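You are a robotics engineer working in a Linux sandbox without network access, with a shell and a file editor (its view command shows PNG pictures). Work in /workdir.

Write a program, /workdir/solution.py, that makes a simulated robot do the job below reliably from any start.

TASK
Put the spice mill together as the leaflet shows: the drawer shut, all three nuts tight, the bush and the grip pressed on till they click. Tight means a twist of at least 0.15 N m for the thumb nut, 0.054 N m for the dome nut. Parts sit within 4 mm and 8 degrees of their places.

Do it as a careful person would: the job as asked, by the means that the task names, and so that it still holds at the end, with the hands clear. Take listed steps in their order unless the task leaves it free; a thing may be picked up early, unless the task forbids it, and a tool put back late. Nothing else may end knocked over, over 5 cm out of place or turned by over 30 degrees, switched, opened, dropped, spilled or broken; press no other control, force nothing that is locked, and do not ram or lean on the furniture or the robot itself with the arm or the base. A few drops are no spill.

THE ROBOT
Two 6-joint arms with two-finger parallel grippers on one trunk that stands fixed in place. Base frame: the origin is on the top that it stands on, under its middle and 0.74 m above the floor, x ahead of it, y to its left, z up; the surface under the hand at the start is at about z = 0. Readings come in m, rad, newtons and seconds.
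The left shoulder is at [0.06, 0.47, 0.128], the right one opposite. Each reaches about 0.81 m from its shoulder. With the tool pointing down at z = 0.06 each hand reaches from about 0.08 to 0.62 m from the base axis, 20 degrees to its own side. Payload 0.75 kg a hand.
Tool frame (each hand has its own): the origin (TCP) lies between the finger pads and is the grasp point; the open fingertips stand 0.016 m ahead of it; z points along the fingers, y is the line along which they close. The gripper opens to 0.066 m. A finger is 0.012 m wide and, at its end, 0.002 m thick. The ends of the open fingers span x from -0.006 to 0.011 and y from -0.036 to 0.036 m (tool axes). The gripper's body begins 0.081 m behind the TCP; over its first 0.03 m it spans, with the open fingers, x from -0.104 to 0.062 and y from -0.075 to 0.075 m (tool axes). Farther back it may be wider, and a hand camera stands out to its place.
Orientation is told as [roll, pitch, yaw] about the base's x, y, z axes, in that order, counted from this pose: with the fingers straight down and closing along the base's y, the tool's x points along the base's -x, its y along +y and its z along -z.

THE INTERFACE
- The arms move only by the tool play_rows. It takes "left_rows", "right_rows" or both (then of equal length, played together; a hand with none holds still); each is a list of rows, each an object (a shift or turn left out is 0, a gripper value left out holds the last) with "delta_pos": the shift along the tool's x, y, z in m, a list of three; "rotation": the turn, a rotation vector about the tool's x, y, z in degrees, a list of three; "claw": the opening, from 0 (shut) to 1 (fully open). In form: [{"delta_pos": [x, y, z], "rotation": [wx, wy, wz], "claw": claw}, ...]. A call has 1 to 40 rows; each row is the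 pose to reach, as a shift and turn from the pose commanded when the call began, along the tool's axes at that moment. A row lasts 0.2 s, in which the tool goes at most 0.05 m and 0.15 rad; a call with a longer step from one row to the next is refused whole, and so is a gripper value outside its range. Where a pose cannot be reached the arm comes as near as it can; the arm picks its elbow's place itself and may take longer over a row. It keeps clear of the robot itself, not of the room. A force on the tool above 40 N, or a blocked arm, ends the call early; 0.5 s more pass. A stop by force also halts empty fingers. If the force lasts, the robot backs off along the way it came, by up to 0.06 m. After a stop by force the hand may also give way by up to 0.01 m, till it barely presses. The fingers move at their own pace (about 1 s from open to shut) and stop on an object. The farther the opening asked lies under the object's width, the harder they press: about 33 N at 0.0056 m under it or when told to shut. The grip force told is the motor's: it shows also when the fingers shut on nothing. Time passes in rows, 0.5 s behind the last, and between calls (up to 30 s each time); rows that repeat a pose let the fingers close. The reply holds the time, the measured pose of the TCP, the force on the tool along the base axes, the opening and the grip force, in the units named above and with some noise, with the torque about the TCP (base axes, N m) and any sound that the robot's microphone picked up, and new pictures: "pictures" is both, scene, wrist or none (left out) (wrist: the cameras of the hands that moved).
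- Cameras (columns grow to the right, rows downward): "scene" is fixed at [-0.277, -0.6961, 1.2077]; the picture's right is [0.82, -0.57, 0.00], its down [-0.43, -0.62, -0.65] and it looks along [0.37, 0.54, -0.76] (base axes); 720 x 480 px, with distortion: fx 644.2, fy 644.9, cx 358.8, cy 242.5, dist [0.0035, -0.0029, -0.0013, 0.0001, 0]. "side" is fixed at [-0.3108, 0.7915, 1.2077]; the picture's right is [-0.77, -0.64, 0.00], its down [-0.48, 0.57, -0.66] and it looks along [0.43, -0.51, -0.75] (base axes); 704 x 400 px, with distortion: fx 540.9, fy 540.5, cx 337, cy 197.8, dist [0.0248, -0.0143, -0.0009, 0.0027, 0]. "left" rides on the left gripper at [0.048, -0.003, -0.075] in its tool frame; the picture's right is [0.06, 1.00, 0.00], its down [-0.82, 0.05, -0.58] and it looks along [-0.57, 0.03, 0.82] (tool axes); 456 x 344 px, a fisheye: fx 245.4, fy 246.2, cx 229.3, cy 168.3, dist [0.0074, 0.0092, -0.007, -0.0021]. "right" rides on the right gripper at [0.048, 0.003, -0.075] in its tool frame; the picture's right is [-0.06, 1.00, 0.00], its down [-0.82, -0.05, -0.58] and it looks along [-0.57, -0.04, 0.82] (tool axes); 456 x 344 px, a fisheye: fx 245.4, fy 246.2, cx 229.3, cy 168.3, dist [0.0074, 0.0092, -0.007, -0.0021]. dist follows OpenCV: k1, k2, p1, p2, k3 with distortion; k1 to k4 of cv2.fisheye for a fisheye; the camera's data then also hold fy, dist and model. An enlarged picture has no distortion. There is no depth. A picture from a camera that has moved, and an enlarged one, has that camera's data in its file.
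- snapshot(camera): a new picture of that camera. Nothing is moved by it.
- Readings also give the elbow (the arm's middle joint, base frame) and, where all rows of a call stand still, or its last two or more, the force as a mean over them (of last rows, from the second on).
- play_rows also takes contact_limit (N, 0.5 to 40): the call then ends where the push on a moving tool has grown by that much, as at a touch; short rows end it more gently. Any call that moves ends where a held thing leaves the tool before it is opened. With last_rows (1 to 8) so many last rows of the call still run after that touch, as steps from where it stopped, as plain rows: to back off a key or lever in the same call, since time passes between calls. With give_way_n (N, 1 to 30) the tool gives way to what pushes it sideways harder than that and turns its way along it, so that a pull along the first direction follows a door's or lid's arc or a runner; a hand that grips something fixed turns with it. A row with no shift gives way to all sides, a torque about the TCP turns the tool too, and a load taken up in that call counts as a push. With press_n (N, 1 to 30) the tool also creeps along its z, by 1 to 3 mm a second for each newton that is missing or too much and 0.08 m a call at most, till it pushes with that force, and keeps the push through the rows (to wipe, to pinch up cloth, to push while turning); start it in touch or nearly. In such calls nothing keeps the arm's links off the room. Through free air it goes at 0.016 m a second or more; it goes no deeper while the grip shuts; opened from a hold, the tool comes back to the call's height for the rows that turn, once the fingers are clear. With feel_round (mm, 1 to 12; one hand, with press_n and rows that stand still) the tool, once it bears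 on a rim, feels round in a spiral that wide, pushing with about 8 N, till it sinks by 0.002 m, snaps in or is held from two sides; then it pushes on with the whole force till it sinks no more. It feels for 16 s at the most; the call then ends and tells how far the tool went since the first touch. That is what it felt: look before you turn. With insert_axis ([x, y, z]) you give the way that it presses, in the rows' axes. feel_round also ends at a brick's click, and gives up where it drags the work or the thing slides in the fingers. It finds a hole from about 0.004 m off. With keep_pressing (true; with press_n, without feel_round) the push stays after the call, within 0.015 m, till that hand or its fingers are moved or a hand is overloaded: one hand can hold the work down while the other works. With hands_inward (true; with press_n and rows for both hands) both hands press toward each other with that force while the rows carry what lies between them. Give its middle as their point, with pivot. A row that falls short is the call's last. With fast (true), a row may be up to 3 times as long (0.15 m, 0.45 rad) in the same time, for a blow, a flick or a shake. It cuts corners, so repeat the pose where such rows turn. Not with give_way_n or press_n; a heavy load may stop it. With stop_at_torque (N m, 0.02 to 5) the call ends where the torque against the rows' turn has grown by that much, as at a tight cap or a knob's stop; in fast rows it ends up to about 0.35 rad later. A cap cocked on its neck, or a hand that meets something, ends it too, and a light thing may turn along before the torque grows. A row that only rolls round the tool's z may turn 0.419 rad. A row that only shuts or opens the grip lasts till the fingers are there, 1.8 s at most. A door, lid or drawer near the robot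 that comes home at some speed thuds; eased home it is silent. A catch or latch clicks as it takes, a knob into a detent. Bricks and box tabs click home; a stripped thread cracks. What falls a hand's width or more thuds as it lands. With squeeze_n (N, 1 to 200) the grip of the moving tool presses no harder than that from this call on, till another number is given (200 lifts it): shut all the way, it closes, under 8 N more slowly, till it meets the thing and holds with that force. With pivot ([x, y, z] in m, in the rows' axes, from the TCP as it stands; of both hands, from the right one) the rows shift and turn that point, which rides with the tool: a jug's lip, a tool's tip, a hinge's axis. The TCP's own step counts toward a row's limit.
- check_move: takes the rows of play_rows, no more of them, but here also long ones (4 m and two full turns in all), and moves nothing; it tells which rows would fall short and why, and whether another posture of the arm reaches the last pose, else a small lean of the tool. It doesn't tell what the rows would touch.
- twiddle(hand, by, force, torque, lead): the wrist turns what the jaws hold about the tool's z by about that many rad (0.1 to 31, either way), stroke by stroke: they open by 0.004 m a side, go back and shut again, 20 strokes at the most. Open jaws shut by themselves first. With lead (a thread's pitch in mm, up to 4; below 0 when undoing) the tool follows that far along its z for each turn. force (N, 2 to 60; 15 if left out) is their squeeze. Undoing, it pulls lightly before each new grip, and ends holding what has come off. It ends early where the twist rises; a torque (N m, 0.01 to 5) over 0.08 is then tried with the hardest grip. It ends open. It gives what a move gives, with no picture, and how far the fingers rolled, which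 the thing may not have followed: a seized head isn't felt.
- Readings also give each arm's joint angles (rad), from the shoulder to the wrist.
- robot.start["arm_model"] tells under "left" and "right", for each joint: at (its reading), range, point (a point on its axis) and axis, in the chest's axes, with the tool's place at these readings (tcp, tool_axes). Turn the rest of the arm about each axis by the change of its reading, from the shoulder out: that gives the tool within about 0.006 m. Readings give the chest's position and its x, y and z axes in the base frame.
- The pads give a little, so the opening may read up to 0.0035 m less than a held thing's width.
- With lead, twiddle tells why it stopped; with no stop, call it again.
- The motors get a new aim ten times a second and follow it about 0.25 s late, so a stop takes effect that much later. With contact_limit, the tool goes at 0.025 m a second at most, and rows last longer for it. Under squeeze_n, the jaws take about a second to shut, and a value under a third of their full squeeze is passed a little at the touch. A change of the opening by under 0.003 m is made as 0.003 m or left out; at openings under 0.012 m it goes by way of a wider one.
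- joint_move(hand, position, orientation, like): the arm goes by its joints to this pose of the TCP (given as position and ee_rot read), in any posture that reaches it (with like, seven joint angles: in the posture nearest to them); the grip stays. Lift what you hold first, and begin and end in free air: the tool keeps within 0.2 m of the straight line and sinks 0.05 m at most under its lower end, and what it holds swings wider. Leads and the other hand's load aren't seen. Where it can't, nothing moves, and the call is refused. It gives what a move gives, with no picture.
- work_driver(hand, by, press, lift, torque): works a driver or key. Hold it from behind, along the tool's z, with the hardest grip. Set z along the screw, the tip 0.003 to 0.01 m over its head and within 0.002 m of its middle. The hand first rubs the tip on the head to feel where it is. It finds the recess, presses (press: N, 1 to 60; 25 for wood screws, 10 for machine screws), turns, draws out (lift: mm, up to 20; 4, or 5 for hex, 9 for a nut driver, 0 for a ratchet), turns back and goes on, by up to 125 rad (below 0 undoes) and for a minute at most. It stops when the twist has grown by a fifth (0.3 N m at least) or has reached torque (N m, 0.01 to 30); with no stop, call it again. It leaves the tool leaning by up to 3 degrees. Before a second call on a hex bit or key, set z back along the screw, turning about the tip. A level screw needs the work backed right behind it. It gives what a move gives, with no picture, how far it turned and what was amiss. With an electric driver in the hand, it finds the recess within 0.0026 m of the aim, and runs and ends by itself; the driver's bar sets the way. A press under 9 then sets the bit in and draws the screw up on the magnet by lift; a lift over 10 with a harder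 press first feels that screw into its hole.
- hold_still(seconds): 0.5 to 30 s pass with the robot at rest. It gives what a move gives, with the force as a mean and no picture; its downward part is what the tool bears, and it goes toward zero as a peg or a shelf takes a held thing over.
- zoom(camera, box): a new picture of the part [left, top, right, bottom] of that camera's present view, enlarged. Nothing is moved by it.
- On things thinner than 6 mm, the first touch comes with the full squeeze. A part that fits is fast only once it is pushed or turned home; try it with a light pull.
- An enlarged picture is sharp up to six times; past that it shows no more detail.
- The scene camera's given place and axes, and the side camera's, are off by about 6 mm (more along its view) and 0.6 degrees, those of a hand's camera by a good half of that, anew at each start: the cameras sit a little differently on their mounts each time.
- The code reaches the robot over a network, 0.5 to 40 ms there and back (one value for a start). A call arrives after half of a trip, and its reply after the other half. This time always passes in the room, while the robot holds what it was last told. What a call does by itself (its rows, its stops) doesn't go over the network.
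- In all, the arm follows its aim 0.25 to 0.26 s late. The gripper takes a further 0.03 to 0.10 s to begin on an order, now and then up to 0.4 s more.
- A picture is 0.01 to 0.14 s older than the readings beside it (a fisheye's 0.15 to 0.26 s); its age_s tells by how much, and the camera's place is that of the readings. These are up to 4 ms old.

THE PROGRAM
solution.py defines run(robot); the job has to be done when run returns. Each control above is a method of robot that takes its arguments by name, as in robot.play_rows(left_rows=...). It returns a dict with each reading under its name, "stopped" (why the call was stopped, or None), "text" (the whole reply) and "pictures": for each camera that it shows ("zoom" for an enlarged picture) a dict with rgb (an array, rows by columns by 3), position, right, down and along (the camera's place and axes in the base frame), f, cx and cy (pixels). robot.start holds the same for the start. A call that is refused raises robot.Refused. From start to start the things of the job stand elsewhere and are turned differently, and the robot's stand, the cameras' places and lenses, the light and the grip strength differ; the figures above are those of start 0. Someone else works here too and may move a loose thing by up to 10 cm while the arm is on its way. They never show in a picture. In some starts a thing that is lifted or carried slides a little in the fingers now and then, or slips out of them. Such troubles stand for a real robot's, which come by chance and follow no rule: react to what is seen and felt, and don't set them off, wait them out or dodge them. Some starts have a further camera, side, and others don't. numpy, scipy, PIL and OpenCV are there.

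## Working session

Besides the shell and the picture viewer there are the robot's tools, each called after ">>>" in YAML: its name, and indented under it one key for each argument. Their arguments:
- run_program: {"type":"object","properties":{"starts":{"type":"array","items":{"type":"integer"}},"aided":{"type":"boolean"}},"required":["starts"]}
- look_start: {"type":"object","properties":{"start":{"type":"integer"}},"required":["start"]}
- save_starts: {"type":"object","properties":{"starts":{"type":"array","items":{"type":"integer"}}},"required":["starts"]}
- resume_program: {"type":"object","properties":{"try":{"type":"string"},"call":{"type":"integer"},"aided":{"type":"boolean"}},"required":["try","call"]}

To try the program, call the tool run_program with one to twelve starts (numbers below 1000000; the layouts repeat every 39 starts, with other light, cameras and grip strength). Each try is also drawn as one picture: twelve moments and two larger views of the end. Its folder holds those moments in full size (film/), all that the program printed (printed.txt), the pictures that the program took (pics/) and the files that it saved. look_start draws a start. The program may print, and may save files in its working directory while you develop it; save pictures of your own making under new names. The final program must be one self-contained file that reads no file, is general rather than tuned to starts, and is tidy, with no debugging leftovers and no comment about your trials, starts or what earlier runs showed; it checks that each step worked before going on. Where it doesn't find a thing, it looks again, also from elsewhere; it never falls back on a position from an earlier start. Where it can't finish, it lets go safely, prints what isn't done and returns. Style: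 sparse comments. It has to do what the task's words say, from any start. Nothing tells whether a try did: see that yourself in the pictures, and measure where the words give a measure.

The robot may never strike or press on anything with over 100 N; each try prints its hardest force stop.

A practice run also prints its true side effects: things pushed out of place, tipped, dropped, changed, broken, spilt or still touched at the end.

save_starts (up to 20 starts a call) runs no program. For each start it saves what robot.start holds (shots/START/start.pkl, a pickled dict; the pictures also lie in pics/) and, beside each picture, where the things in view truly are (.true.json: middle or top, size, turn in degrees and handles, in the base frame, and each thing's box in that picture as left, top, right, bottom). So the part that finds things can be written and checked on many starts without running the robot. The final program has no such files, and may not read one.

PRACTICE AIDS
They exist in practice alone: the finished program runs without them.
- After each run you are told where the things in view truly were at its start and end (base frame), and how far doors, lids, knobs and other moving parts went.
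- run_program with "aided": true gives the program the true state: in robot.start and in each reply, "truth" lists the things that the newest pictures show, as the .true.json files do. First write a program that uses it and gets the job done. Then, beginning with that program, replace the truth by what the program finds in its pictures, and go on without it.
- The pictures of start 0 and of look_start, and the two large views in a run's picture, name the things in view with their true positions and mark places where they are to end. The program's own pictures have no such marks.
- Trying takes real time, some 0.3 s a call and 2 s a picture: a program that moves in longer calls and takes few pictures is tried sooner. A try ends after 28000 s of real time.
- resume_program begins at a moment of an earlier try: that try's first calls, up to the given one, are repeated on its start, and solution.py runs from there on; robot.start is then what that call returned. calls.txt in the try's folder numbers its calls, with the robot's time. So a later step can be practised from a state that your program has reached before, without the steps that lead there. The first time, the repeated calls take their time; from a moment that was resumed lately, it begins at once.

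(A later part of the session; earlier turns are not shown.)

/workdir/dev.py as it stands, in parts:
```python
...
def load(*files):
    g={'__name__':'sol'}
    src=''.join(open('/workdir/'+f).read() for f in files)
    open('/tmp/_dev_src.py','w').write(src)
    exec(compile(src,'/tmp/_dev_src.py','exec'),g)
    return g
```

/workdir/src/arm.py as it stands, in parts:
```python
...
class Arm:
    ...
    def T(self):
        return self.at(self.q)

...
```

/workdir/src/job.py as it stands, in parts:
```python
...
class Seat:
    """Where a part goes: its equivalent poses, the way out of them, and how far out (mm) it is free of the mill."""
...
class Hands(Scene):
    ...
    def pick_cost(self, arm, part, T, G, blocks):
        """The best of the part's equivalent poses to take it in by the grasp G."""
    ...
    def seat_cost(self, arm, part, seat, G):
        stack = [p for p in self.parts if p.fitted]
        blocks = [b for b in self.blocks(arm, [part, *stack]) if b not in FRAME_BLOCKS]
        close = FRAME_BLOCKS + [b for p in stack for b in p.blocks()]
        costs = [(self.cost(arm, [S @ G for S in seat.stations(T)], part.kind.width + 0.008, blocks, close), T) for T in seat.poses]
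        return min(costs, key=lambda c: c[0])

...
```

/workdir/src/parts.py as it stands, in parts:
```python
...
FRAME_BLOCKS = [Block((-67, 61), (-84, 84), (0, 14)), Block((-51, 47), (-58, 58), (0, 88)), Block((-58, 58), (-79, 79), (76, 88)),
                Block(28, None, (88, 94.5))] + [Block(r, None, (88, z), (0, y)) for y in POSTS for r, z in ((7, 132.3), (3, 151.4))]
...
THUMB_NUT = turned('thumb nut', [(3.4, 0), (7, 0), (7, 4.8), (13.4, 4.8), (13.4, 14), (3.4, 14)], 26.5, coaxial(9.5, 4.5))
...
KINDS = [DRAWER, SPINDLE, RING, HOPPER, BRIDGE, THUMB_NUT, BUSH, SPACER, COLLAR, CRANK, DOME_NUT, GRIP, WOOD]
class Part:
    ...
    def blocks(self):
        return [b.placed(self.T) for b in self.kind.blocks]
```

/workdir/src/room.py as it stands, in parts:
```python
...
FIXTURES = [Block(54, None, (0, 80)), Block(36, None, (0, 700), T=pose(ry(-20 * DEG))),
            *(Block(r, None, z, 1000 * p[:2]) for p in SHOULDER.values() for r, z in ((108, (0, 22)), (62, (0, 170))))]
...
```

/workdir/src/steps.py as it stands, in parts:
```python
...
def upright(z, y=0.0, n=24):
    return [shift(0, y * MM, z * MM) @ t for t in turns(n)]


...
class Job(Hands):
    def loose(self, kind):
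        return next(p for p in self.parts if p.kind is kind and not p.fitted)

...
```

```bash
cd /workdir && cat exp/log.py exp/dev.py exp/truth.py exp/mills.py | cut -c1-220; cat ov.py mv.py
```

```text
import pickle, time, sys, types, traceback, base64, zlib, io
LOG, FITS, NOTE = [], {}, ['']
class Proxy:
    def __init__(self, robot, n=0):
        self.r, self.n, self.start, self.Refused, self.truth, self.t = robot, n, robot.start, robot.Refused, None, robot.start['t']
    def __getattr__(self, name):
        def call(**k):
            out = getattr(self.r, name)(**k)
            self.n += 1
            self.t = out.get('t', self.t)
            if out.get('truth'): self.truth = out['truth']
            for p in (out.get('pictures') or {}).values():
                p['n'], p['truth'] = self.n, out.get('truth')
            if out.get('stopped'): say('STOP', name, out['stopped'])
            for line in out['text'].split('\n'):
                if 'sound' in line or 'heard' in line: say('   ', line)
            LOG.append(dict(tag='call', n=self.n, name=name, text=out['text'], args={a: b for a, b in k.items() if 'rows' not in a}))
            return out
        return call
ROBOT = [None]
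def say(*a):
    with np.printoptions(precision=2, suppress=True, linewidth=200):
        line = '%d ' % ROBOT[0].n + ' '.join(('%.2f' % x if isinstance(x, float) else str(x)) for x in a)
    with open('trace.txt', 'a') as f: f.write(line + '\n')
def six(d): return np.r_[d[:3] / MM, d[3:] / DEG]
def hook(cls, name):
    def deco(f):
        old = getattr(cls, name)
        setattr(cls, name, lambda *a, **k: f(old, *a, **k))
    return deco
@hook(Arm, 'send')
def _(old, self, aims, *a, **k):
    before = self.read.copy()
    ok = old(self, aims, *a, **k)
    LOG.append(dict(tag='move', n=ROBOT[0].n, side=self.side, before=before, read=self.read.copy(), sent=self.sent.copy(), t=ROBOT[0].t, f=self.force, tq=self.torque, opening=self.opening,
                    stopped=self.stopped, zero=self.zero.copy(), T=self.T, held=self.held and (self.held.kind.name, self.T @ inv(self.grasp))))
    return ok
@hook(Arm, 'settle')
def _(old, self, T, point=PAD, *a, **k):
    n, e0 = ROBOT[0].n, self.error(T, point)[0] / MM
    ok = old(self, T, point, *a, **k)
    say('  settle', ok, ROBOT[0].n - n, e0, '->', six(np.r_[self.error(T, point)]))
    return ok
@hook(Arm, 'calibrate')
def _(old, self, nominal):
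    self.misfits = old(self, nominal)
    return self.misfits
@hook(View, '__init__')
def _(old, self, pic):
    old(self, pic); self.pic = pic
_refine = refine
def refine(view, shape, T, prior, others=(), *a, **k):
    out = _refine(view, shape, T, prior, others, *a, **k)
    key = (view.pic['n'], id(shape) if not k.get('only') else 0)
    if key not in FITS or out[2] > FITS[key][4] :
        FITS[key] = (view.pic, shape, out[0], others, out[2], prior, T)
    return out
_mod = types.ModuleType('sol'); sys.modules['sol'] = _mod
def register():
    for k, v in list(globals().items()):
        if isinstance(v, type) and v.__module__ == globals().get('__name__'):
            v.__module__ = 'sol'; setattr(_mod, k, v)
def shared():
    return [ROBOT[0], *KINDS, *FRAME_BLOCKS, *FIXTURES]
class Pk(pickle.Pickler):
    def persistent_id(self, o):
        return next((i for i, s in enumerate(self.S) if o is s), None) if isinstance(o, (Proxy, Kind, Block)) else None
class Up(pickle.Unpickler):
    def persistent_load(self, i): return shared()[i]
def checkpoint(job, name):
    register()
    keep = [(a.wide, a.wide.maps, a.wide.pic) for a in job.arms]
    for a in job.arms: a.wide.maps = {}
    f = io.BytesIO(); p = Pk(f); p.S = shared(); p.dump(job)
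    pickle.dump((ROBOT[0].n, f.getvalue()), open('ck_%s.pkl' % name, 'wb'))
    say('==', name, 't', ROBOT[0].t)
def restore(path):
    register()
    n, blob = pickle.load(open(path, 'rb'))
    ROBOT[0].n = n
    return Up(io.BytesIO(blob)).load()
def dump():
    register()
    pickle.dump(LOG, open('log.pkl', 'wb'))
    pickle.dump(FITS, open('fits.pkl', 'wb'))
TRUE_NAMES = {'mill drawer': (DRAWER, -0.0288), 'grinding spindle': (SPINDLE, 0), 'grinding ring': (RING, 0), 'brass hopper': (HOPPER, 0), 'mill bridge': (BRIDGE, 0),
              'thumb nut': (THUMB_NUT, 0), 'nylon bush': (BUSH, 0), 'spacer': (SPACER, 0), 'notched collar': (COLLAR, 0), 'mill crank': (CRANK, -0.039),
              'dome nut': (DOME_NUT, 0), 'crank grip': (GRIP, 0), 'spindle block': (WOOD, 0)}


@hook(Scene, 'sight')
def _(old, self, arm, part, *a, **k):
    T0 = part.T
    s = old(self, arm, part, *a, **k)
    say('  sight', part.kind.name, s, six(offset(T0, part.T)))
    return s
@hook(Hands, 'check_hold')
def _(old, self, arm, *a, **k):
    G0 = arm.grasp
    s = old(self, arm, *a, **k)
    say('  hold', s, 'open', arm.opening * 1000, six(offset(inv(G0), inv(arm.grasp))))
    return s
@hook(Hands, 'plan')
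def _(old, self, part, *a, **k):
    t = time.process_time(); p = old(self, part, *a, **k)
    say('  plan', part.kind.name, '%.1fs' % (time.process_time() - t), p and (p[0].side, 'pick', p[0].solve(p[2] @ p[1]), 'seat', p[0].solve(p[3] @ p[1]), 'lean', round(math.degrees(math.acos(-(p[3] @ p[1])[2, 2])))))
    return p
@hook(Hands, 'feed')
def _(old, self, arm, goal, *a, **k):
    n = ROBOT[0].n; d = old(self, arm, goal, *a, **k)
    say('  feed', ROBOT[0].n - n, 'left', d * 1000, six(offset(goal, self.place(arm.held))), 'F', arm.force)
    return d
@hook(Hands, 'enter')
def _(old, self, arm, mouth, *a, **k):
    say('  enter', mouth[:3, 3] * 1000)
    return old(self, arm, mouth, *a, **k)
@hook(Scene, 'sight_frame')
def _(old, self, arm, p):
    T = old(self, arm, p); say('  frame', list(FITS.values())[-1][4], (apply(T, p) - p) * 1000, six(offset(np.eye(4), T))[3:]); return T
@hook(Scene, 'sight_spindle')
def _(old, self, arm, *a):
    s = old(self, arm, *a); say('  tip', s, self.tip * 1000); return s
@hook(Hands, 'release')
def _(old, self, arm, *a, **k):
    part = arm.held; old(self, arm, *a, **k)
    v = arm.zoom([part.middle], 0.07)
    FITS[(v.pic['n'], 0)] = (v.pic, part.kind.shape, inv(arm.camera) @ part.T, self.bodies(arm, part), 0, None, None)
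    if hasattr(self, 'W'):
        for t in v.pic['truth'] or []:
            if TRUE_NAMES.get(t['name'], [0])[0] is part.kind and norm(apply(inv(self.W), t['centre']) - part.middle) < 0.1:
                say('  TRUE', t['name'], apply(inv(self.W), t['centre']) * 1000, t['yaw'], t['tilt'], t['foot_top_z'], 'mine', part.middle * 1000)
def run(robot):
    ROBOT[0] = robot = Proxy(robot)
    try:
        if RESUME:
            job = restore(RESUME[0]); steps = Job.STEPS[Job.STEPS.index(RESUME[1]):]
        else:
            job = Job(robot); steps = Job.STEPS
            job.settle_in(); true_survey(job)
        for name in steps:
            checkpoint(job, name)
            getattr(job, name)()
            if name == LAST: break
        checkpoint(job, 'end')
    except Exception:
        say(traceback.format_exc()[-900:])
    dump()


def true_mill(things):
    m = next(m for key, m in MILLS if any(norm(np.array(t['centre']) - key) < 0.003 for t in things if t['name'] == 'mill drawer'))
    return shift(round((m[0] - 0.035) / 0.05) * 0.05 + 0.035, round(m[1] / 0.05) * 0.05)
def true_parts(things, W):
    out = []
    for t in things:
        if t['name'] in TRUE_NAMES:
            kind, dx = TRUE_NAMES[t['name']]
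            yaw = t['yaw'] + {DRAWER: 90, SPINDLE: -90, GRIP: 180}.get(kind, 0)
            out.append(Part(kind, inv(W) @ pose(rz(yaw * DEG), [*t['centre'][:2], 0]) @ shift(dx) @ kind.rest))
    return out
def true_survey(job):
    things = ROBOT[0].start['truth']
    job.W = true_mill(things)
    job.parts = true_parts(things, job.W)
    job.fixed.append(Block((0, 200), (-260, 260), (0, 320), T=shift(0.2) @ pose(ry(33 * DEG))))
    for t in things:
        if t['name'] == 'leaflet': job.fixed[-1] = Block((0, 200), (-215, 215), (0, 305), T=inv(job.W) @ pose(rz((t['yaw'] + 90) * DEG), [*t['centre'][:2], 0]) @ shift(-0.1) @ pose(ry(30 * DEG)))
    say('mill err', six(offset(job.W, inv(job.origin))), [(a.zero / DEG, a.misfits) for a in job.arms])

MILLS = [([0.104, 0.1, 0.021], [0.327, -0.007, 0]), ([0.164, 0.17, 0.021], [0.344, -0.013, 0]), ([0.07, 0.189, 0.021], [0.275, 0.16, 0]), ([0.164, 0.177, 0.021], [0.34, -0.011, 0]), ([0.179, 0.233, 0.021], [0.332, -0.007
"""ov.py run n1 n2 ... : overlays of logged fits (no n: list)"""
from dev import *
import types
from mont import mont
g=load('src/geo.py','src/vis.py','src/arm.py','src/room.py','src/parts.py','src/scene.py','src/job.py','src/steps.py')
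globals().update({k:v for k,v in g.items() if k!='__name__'})
m=types.ModuleType('sol'); m.__dict__.update(g); sys.modules['sol']=m
np.set_printoptions(linewidth=200,suppress=True,precision=2)
def rundir(r): return sorted(glob.glob('/workdir/runs/'+r+'*'),key=len)[0] if not os.path.exists('/workdir/runs/'+r) else '/workdir/runs/'+r
def fits(r): return pickle.load(open(rundir(r)+'/fits.pkl','rb'))
def log(r): return pickle.load(open(rundir(r)+'/log.pkl','rb'))
def draw(pic,items,scale=1,gamma=0.8):
    v=View(pic); im=cv2.resize((255*(v.rgb/255.)**gamma).astype(np.uint8),None,fx=scale,fy=scale,interpolation=cv2.INTER_CUBIC)
    for shape,T,o in items:
        try: P,px,n,ol,idx=v.outline(shape,T,o,7)
        except Exception: continue
        for p,k in zip(px,ol): cv2.circle(im,(int(((p[0]+.5)*scale-.5)*16),int(((p[1]+.5)*scale-.5)*16)),12,(255,0,255) if k else (0,255,255),-1,cv2.LINE_AA,4)
    return im
def show(spec,scale=1):
    r,ns=spec.split(':'); F=fits(r); out=[]
    for n in map(int,ns.split(',')):
        fs=[f for k,f in F.items() if k[0]==n]
        im=draw(fs[0][0],[f[1:4] for f in fs],scale); cv2.putText(im,'%s:%d %s'%(r[-7:],n,' '.join('%.2f'%f[4] for f in fs)),(4,16),0,0.5,(255,0,0),1); out.append(im)
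    return out
if __name__=='__main__':
    if ':' not in sys.argv[1]: print([(k[0],round(float(f[4]),2)) for k,f in fits(sys.argv[1]).items()])
    else:
        sc=float(os.environ.get('S',0.8)); ims=[i for s in sys.argv[1:] for i in show(s,sc)]
        mont(ims,'v/a.png',int(os.environ.get('C',4)),1,False)
from ov import *
L=[l for l in log(sys.argv[1]) if l['tag']=='move']
f=lambda v,w=5:' '.join('%*.1f'%(w,x) for x in v)
for a,b in zip(sys.argv[2::2],sys.argv[3::2]):
  prev=None
  for l in L:
    if int(a)<=l['n']<=int(b):
        T=(l['held'][1] if l['held'] else l['T'])
        d=(fk(l['side'],l['sent'])[:3,3]-fk(l['side'],prev['sent'])[:3,3])*1000
        print(l['n'],'cmd',f(d),'|gap',f((l['sent']-l['read'])*1000,4),'|p',f(T[:3,3]*1000,6),'|r',f(np.degrees([T[1,2],T[0,2],bearing(T[:3,0])])),'|F',f(l['f']),'|M',f(l['tq']*10,4))
    prev=l
```

View /workdir/start0/pics/000_scene.png

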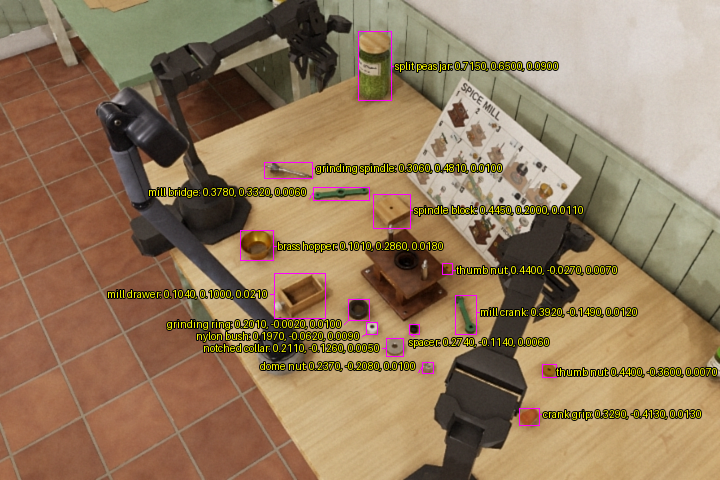

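```bash
cd /workdir && ls runs/018_start2 runs/018_start2/film | head -60; sed -n 1,30p runs/018_start2/trace.txt | cut -c1-220; ls v | head -80
```

```text
runs/018_start2:
calls.txt
ck_bridge.pkl
ck_drawer.pkl
ck_hopper.pkl
ck_left_nut.pkl
ck_ring.pkl
ck_spindle.pkl
film
film.png
fits.pkl
log.pkl
pics
printed.txt
solution.py
trace.txt

runs/018_start2/film:
00_0s.png
01_18s.png
02_38s.png
03_54s.png
04_73s.png
05_89s.png
06_109s.png
07_131s.png
08_155s.png
09_173s.png
10_204s.png
11_235s.png
41 mill err [-0.73  2.37  0.    0.    0.    0.11] [(array([ 0.  , -0.07, -0.15,  0.1 ,  0.33,  4.51]), array([0.79, 1.01, 0.76, 1.76, 1.52, 1.3 ])), (array([ 0.  ,  0.1 ,  0.21,  3.6 , -0.81,  5.14]), array([1.36, 1.17, 
41 == drawer t 54.50
41   plan drawer 0.1s ('left', 'pick', array([ 1.35, -0.27,  2.63,  0.24,  0.57, -0.71]), 'seat', array([ 1.27,  0.14,  2.1 , -0.34,  0.86,  1.49]), 'lean', 15)
44   sight drawer 0.40 [-0.25 -0.54 -0.12  0.02  0.21  0.04]
46   settle True 1 [-1.66 -1.7  -0.1 ] -> [ 0.36 -0.21  0.38 -0.41  0.03  0.08]
52   settle True 5 [ 1.52  2.3  -2.78] -> [-0.07  0.13 -0.17 -0.35 -0.05 -0.01]
56   hold 0.34 open 19.10 [ 0.13  0.39  0.43  0.09 -0.24  0.75]
63   settle True 5 [ 0.44 -0.83 -1.45] -> [ 0.87  0.05 -0.27 -0.42 -0.05  0.06]
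65   feed 2 left -1.72 [ 0.05 -2.77 -2.22 -0.41  0.02  0.01] F [-0.1 -0.9  1.7]
69   feed 4 left -0.86 [-69.14   2.84  -3.06   0.63   0.05  -0.44] F [-0.8  1.1 -1.8]
78   feed 9 left 46.35 [-41.35  -2.92  -1.89   0.63   1.29  -2.42] F [-12.7  -0.1  -2.3]
82   TRUE mill drawer [-63.  -1.  33.] -88.00 0 [0.012, 0.054] mine [-62.17  -4.37  30.45]
82 == spindle t 93.60
82   plan spindle 3.4s ('left', 'pick', array([ 1.58,  0.18,  2.43, -0.52,  1.26,  2.78]), 'seat', array([0.63, 0.46, 1.42, 0.66, 1.83, 0.88]), 'lean', 50)
85   sight spindle 0.24 [-0.16 -0.39 -1.57  0.05  0.37 -0.01]
86   settle True 0 [ 0.08 -1.09 -1.31] -> [ 0.08 -1.09 -1.31 -0.26  0.09 -0.24]
96   settle True 9 [-0.5   0.4  -2.65] -> [-0.45  1.02 -0.25  0.44 -0.21  0.05]
100   hold 0.35 open 9.20 [ 0.27 -0.07 -0.18 -0.15  0.06 -0.  ]
101   frame 0.41 [ 0.25  0.27 -0.  ] [-0.01  0.01  0.01]
102   enter [ 0.25  0.27 73.  ]
104   settle True 0 [ 0.08 -0.19  0.02] -> [ 0.08 -0.19  0.02 -0.2   0.24 -0.13]
106   feed 2 left -0.57 [-0.49 -0.29 -8.57  0.27  0.09 -0.08] F [ 0.5 -0.8  0.9]
108   feed 2 left 2.52 [-0.52  0.29  0.52 -0.22  0.58  0.24] F [ 3.1 -0.4 10.2]
112   TRUE grinding spindle [ -0.  -0. 125.] -60.00 0 [0.057, 0.194] mine [  0.29   0.86 125.01]
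112 == ring t 125.50
112   plan ring 0.5s ('left', 'pick', array([-0.16,  0.31,  1.94,  0.46,  1.1 , -2.17]), 'seat', array([ 0.94, -0.07,  2.12,  0.06,  0.67, -0.15]), 'lean', 25)
115   sight ring 0.29 [ 1.89  1.1  -0.01  0.03 -0.05  0.36]
117   settle True 1 [ 0.94 -1.43 -1.09] -> [ 0.68  0.58  1.28 -0.29 -0.06 -0.05]
124   settle True 6 [-1.23  0.63 -3.09] -> [-0.45 -0.32  0.41 -0.07 -0.65  0.02]
128   hold 0.33 open 43.50 [ 1.13  0.06  0.57 -0.04 -1.24  0.  ]
a.png
b.png
c.png
d.png
dims.pkl
fits010.pkl
layouts.pkl
millfits.pkl
partobs.pkl
partviews.pkl
scenes_a.png
scenes_b.png
snapobs.pkl
```

```bash
cd /workdir && python3 mv.py 018_start2 62 82; grep -n "drawer" runs/017_start35/trace.txt | head; sed -n 4,14p runs/017_start35/trace.txt | cut -c1-200; python3 ov.py 018_start2
```

```text
62 cmd  -1.2  -1.7   1.1 |gap -2.8 -6.7 -2.8 -5.2 -10.6  3.0 |p -146.2    0.5   14.5 |r  -0.3   0.0   0.2 |F   1.0  -0.5  -0.3 |M  0.7  0.5  0.2
63 cmd   1.5  -0.6   0.3 |gap -3.1 -4.9 -2.7 -6.2 -12.4  8.6 |p -144.9    0.0   15.3 |r  -0.4   0.0  -0.1 |F   0.3  -0.3  -0.3 |M  0.4  0.3  0.8
64 cmd   0.0   0.0  -4.8 |gap  0.1 -0.8  2.1 -4.8 -8.0 10.1 |p -143.7   -3.2   13.0 |r   0.3   0.0  -0.1 |F  -0.6  -0.9   1.0 |M  0.5  0.2  0.5
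65 cmd  -0.1   1.3  -2.5 |gap -0.3 -4.1  3.6 -4.3 -5.2  7.3 |p -144.0   -2.8    9.8 |r   0.4   0.0   0.0 |F  -0.1  -0.9   1.7 |M  0.8 -0.4  0.1
66 cmd   8.0   1.2   1.0 |gap -2.4 -7.9  1.5 -3.7 -3.1 -1.5 |p -136.7   -0.8    9.0 |r   0.3   0.0   0.3 |F   0.1  -1.7   0.9 |M  1.1  0.0  0.9
67 cmd   8.0   0.4   1.2 |gap -0.1 -9.7 -1.4 -3.1 -4.6  2.3 |p -127.9    1.4    9.0 |r  -0.1   0.0   0.2 |F  -0.3  -0.7  -0.8 |M  0.7 -0.1  0.3
68 cmd   8.0  -0.5   1.3 |gap -5.5 -10.2 -6.4 -1.6 -5.6  7.9 |p -121.6    2.4    8.9 |r  -0.5   0.0  -0.4 |F  -0.7  -0.3  -0.8 |M  0.6 -0.1 -0.7
69 cmd   2.6  -1.1   1.4 |gap -5.1 -9.7 -12.8 -0.6 -1.2  6.9 |p -119.1    2.8    8.9 |r  -0.6   0.0  -0.4 |F  -0.8   1.1  -1.8 |M -0.3  0.0 -0.8
70 cmd  15.0  -1.2   1.4 |gap -3.8 -5.8 -14.0  1.0 -1.2 -4.3 |p -103.7    1.7   11.3 |r  -0.3   0.0   0.2 |F   0.3   3.7   0.4 |M  0.3  0.4  0.2
71 cmd  15.0  -0.4   0.2 |gap -13.1 -5.7 -13.2 -3.8 -5.8 -11.1 |p  -92.8    0.8   11.4 |r  -0.4   0.3   0.3 |F  -3.5   4.0   0.3 |M  0.9 -0.4  1.0
72 cmd   3.0  -0.0   0.0 |gap -19.4 -6.4 -13.2 -7.5 -4.3 -11.7 |p  -92.5   -0.3   10.9 |r  -0.3   0.5   0.1 |F  -5.0   2.6  -0.6 |M  0.6  0.2  1.1
73 cmd   3.0   0.0   0.1 |gap -26.4 -9.3 -10.7 -7.6 -5.3 -13.5 |p  -91.7   -1.7   10.6 |r  -0.3   0.5  -0.2 |F  -4.8   3.6   0.0 |M  0.2 -0.2  1.1
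74 cmd   3.0   0.6   0.5 |gap -33.2 -9.5 -11.9 -11.5 -4.0 -13.3 |p  -91.7   -1.9   10.5 |r  -0.3   0.7  -0.5 |F  -7.1   3.6  -0.7 |M  0.2 -0.2  0.3
75 cmd   3.0   0.7   0.5 |gap -40.4 -10.9 -11.9 -14.3 -4.1 -7.8 |p  -91.5   -2.2   10.4 |r  -0.4   0.8  -1.1 |F  -8.2   2.1  -2.1 |M  0.6 -0.3  0.7
76 cmd   3.0   0.8   0.6 |gap -48.2 -13.0 -11.4 -16.3 -4.7 -7.7 |p  -91.4   -2.4   10.3 |r  -0.5   0.9  -1.5 |F  -9.3  -0.6  -1.6 |M  0.1  0.5  0.5
77 cmd   3.0   1.0   0.7 |gap -55.7 -14.8 -11.4 -20.0 -3.7 -2.8 |p  -91.5   -2.7   10.2 |r  -0.6   1.1  -2.1 |F -10.7  -0.3  -3.2 |M  0.8  0.4  0.0
78 cmd   3.0   1.1   0.8 |gap -63.0 -17.2 -10.7 -22.8 -3.1 -2.6 |p  -91.3   -2.9   10.1 |r  -0.7   1.3  -2.4 |F -12.7  -0.1  -2.3 |M  0.9 -1.5  0.4
79 cmd -22.9  -7.6  -0.8 |gap -1.7 -17.8 -9.7 -1.4 -2.2 -6.8 |p  -91.2   -3.2   10.2 |r  -0.6   1.2  -2.2 |F  -0.8   2.5  -2.2 |M -0.7 -0.4  0.5
80 cmd   0.0   0.0   0.0 |gap  0.8 -18.0 -8.0 -2.6 -1.0 -1.8 |p  -90.5   -3.8   10.5 |r  -0.5   1.3  -2.3 |F   0.1   0.6  -0.8 |M  0.9  0.3  0.5
81 cmd  -1.6  -0.1  93.3 |gap  1.3 -26.3 -6.7 -3.3 -3.8  0.6 |p -113.2   -4.6  127.9 |r  -0.5  12.8 176.6 |F   1.0   0.1  -2.9 |M -0.7 -0.4 -0.3
2:41 == drawer t 55.10
3:41   plan drawer 0.0s ('left', 'pick', array([ 1.34, -0.35,  2.72, -0.49,  0.82,  1.86]), 'seat', array([ 1.47,  0.11,  2.15, -0.45,  0.89,  1.75]), 'lean', 20)
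4:44   sight drawer 0.12 [0. 0. 0. 0. 0. 0.]
13:73   TRUE mill drawer [-22.  -0.  33.] -90.00 0 [0.012, 0.054] mine [-20.29  -0.4   32.41]
44   sight drawer 0.12 [0. 0. 0. 0. 0. 0.]
45   settle True 0 [ 0.48 -0.82  0.84] -> [ 0.48 -0.82  0.84 -0.36 -0.18 -0.32]
48   settle True 2 [-0.59  0.02 -3.42] -> [ 0.03 -0.24 -0.79 -0.44  0.06 -0.45]
52   hold 0.17 open 19.00 [ 0.7   0.09 -0.01  0.11 -0.48  0.14]
53   frame 0.31 [ 0.46 -0.13  0.46] [ 0.   -0.02  0.01]
53   enter [-130.54   -0.13   13.16]
58   settle True 3 [-0.16 -1.2   0.76] -> [-0.31 -0.54  0.24 -0.52  0.09 -0.31]
61   feed 3 left -0.66 [15.66 -1.09 -1.73  0.35  0.01  0.67] F [-1.1 -1.4  1.1]
69   feed 8 left 5.32 [-1.32  0.37 -1.32  0.99  0.91 -0.58] F [-10.3   6.3   0.5]
73   TRUE mill drawer [-22.  -0.  33.] -90.00 0 [0.012, 0.054] mine [-20.29  -0.4   32.41]
73 == spindle t 85.20
[(4, 0.67), (6, 0.58), (8, 0.34), (11, 0.68), (12, 0.37), (14, 0.73), (15, 0.46), (17, 0.67), (18, 0.3), (20, 0.41), (22, 0.41), (24, 0.33), (27, 0.56), (28, 0.39), (30, 0.56), (31, 0.32), (33, 0.58), (34, 0.41), (36, 0.38), (38, 0.36), (40, 0.37), (44, 0.4), (56, 0.34), (82, 0.0), (85, 0.24), (100, 0.35), (101, 0.41), (112, 0.0), (115, 0.29), (128, 0.33), (129, 0.49), (130, 0.2), (149, 0.0), (152, 0.16), (163, 0.1), (164, 0.31), (165, 0.37), (191, 0.0), (194, 0.27), (202, 0.24), (203, 0.45), (204, 0.12), (224, 0.0), (225, 0.34)]
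```

```bash
cd /workdir && cat dev.py | head -40; cat > ck.py <<'E'
"""from ck import * ; job = get('018_start2','left_nut')"""
from dev import *
import types, io
g=load('src/geo.py','src/vis.py','src/arm.py','src/room.py','src/parts.py','src/scene.py','src/job.py','src/steps.py')
globals().update({k:v for k,v in g.items() if k!='__name__'})
m=types.ModuleType('sol'); m.__dict__.update(g); sys.modules['sol']=m
np.set_printoptions(linewidth=200,suppress=True,precision=2)
class Up(pickle.Unpickler):
    def persistent_load(self,i): return [None,*KINDS,*FRAME_BLOCKS,*FIXTURES][i]
def get(run,name):
    n,blob=pickle.load(open('/workdir/runs/%s/ck_%s.pkl'%(run,name),'rb'))
    return Up(io.BytesIO(blob)).load()
E
cat > t24.py <<'E'
from ck import *
job=get('018_start2','left_nut')
for p in job.parts: print(p.kind.name,p.fitted,p.T[:3,3]*1000)
part=job.loose(THUMB_NUT)
for y in (62,-62):
  seat=Seat(upright(141,y),11)
  for arm in job.arms:
    for G,e in part.kind.grasps:
        print(y,arm.side,e,job.seat_cost(arm,part,seat,G)[0],job.pick_cost(arm,part,part.T,G,job.blocks(arm,[part]))[0])
E
python3 t24.py
```

```text
import sys,os,pickle,glob,json,time
def load(*files):
    g={'__name__':'sol'}
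    src=''.join(open('/workdir/'+f).read() for f in files)
    open('/tmp/_dev_src.py','w').write(src)
    exec(compile(src,'/tmp/_dev_src.py','exec'),g)
    return g
drawer True [-91.35  -2.92  10.11]
spindle True [-0.04  0.01 56.02]
ring True [ 0.92 -1.42 88.28]
hopper True [ 0.55  0.67 95.55]
bridge True [  0.25  -0.69 134.38]
spacer False [  -1. -170.    0.]
collar False [ 145. -180.    0.]
crank False [-182.58 -171.58    0.  ]
thumb nut False [-84.  81.   0.]
thumb nut False [ 78. -97.   0.]
bush False [  66. -202.    0.]
dome nut False [-126. -399.    0.]
grip False [  -5.18 -118.51   10.17]
spindle block False [110. 200.   0.]
62 left 0.0 0.0040792243691758516 inf
62 left 1.2 0.002073486769190696 inf
62 left 2.0 0.006523040701627671 inf
62 left 2.8 0.010699590821301657 inf
62 left 3.6 0.012915691019843795 inf
62 left 4.8 0.016588507531801994 inf
62 right 0.0 inf inf
62 right 1.2 inf inf
62 right 2.0 inf inf
62 right 2.8 inf inf
62 right 3.6 inf inf
62 right 4.8 inf inf
-62 left 0.0 0.003637038548536222 inf
-62 left 1.2 0.0035971672340164547 inf
-62 left 2.0 0.003572159360361375 inf
-62 left 2.8 0.00354793928389218 inf
-62 left 3.6 0.0035240852125635056 inf
-62 left 4.8 0.0034879957708270487 inf
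-62 right 0.0 inf inf
-62 right 1.2 inf inf
-62 right 2.0 inf inf
-62 right 2.8 inf inf
-62 right 3.6 inf inf
-62 right 4.8 inf inf
```

```bash
cd /workdir && python3 - <<'E'
import pickle,numpy as np,glob,json
L=pickle.load(open('v/layouts.pkl','rb'))
print(type(L),len(L)); k=list(L)[0] if isinstance(L,dict) else 0
print(str(L[k])[:900])
from collections import Counter
c=Counter()
for s in range(39):
    st=pickle.load(open('shots/%d/start.pkl'%s,'rb'))
    names={}
    for f in glob.glob('shots/%d/pics/*.true.json'%s):
        d=json.load(open(f)); d=d if isinstance(d,list) else d.get('things')
        for t in d: names[(t['name'],tuple(t['centre']))]=t
    for n,_ in names: c[n]+=1
print(c)
E
```

```text
<class 'dict'> 39
{'W': array([[ 9.99966699e-01,  8.16091135e-03, -2.19241928e-05,
         3.27184037e-01],
       [-8.16091123e-03,  9.99966699e-01,  5.40363951e-06,
        -6.68190318e-03],
       [ 2.19675613e-05, -5.22453817e-06,  1.00000000e+00,
        -1.99526011e-07],
       [ 0.00000000e+00,  0.00000000e+00,  0.00000000e+00,
         1.00000000e+00]]), 'things': [{'name': 'mill drawer', 'centre': [0.104, 0.1, 0.021], 'size': [0.064, 0.114, 0.042], 'yaw': -91.0, 'tilt': 0, 'foot_top_z': [0.0, 0.042]}, {'name': 'grinding spindle', 'centre': [0.306, 0.481, 0.01], 'size': [0.03, 0.03, 0.137], 'yaw': 40.0, 'tilt': 96, 'foot_top_z': [-0.015, 0.035], 'box': [196, -43, 297, 17]}, {'name': 'grinding ring', 'centre': [0.201, -0.002, 0.01], 'size': [0.046, 0.044, 0.019], 'yaw': -79.0, 'tilt': 0, 'foot_top_z': [0.0, 0.019]}, {'name': 'brass hopper', 'centre': [0.101, 0.286, 0.018], 'size': [0.079, 0.079, 0
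Counter({'thumb nut': 78, 'mill drawer': 39, 'grinding spindle': 39, 'grinding ring': 39, 'brass hopper': 39, 'mill bridge': 39, 'spacer': 39, 'notched collar': 39, 'mill crank': 39, 'nylon bush': 39, 'dome nut': 39, 'crank grip': 39, 'leaflet': 34, 'spindle block': 32, 'split peas jar': 6, 'cumin jar': 1})
```

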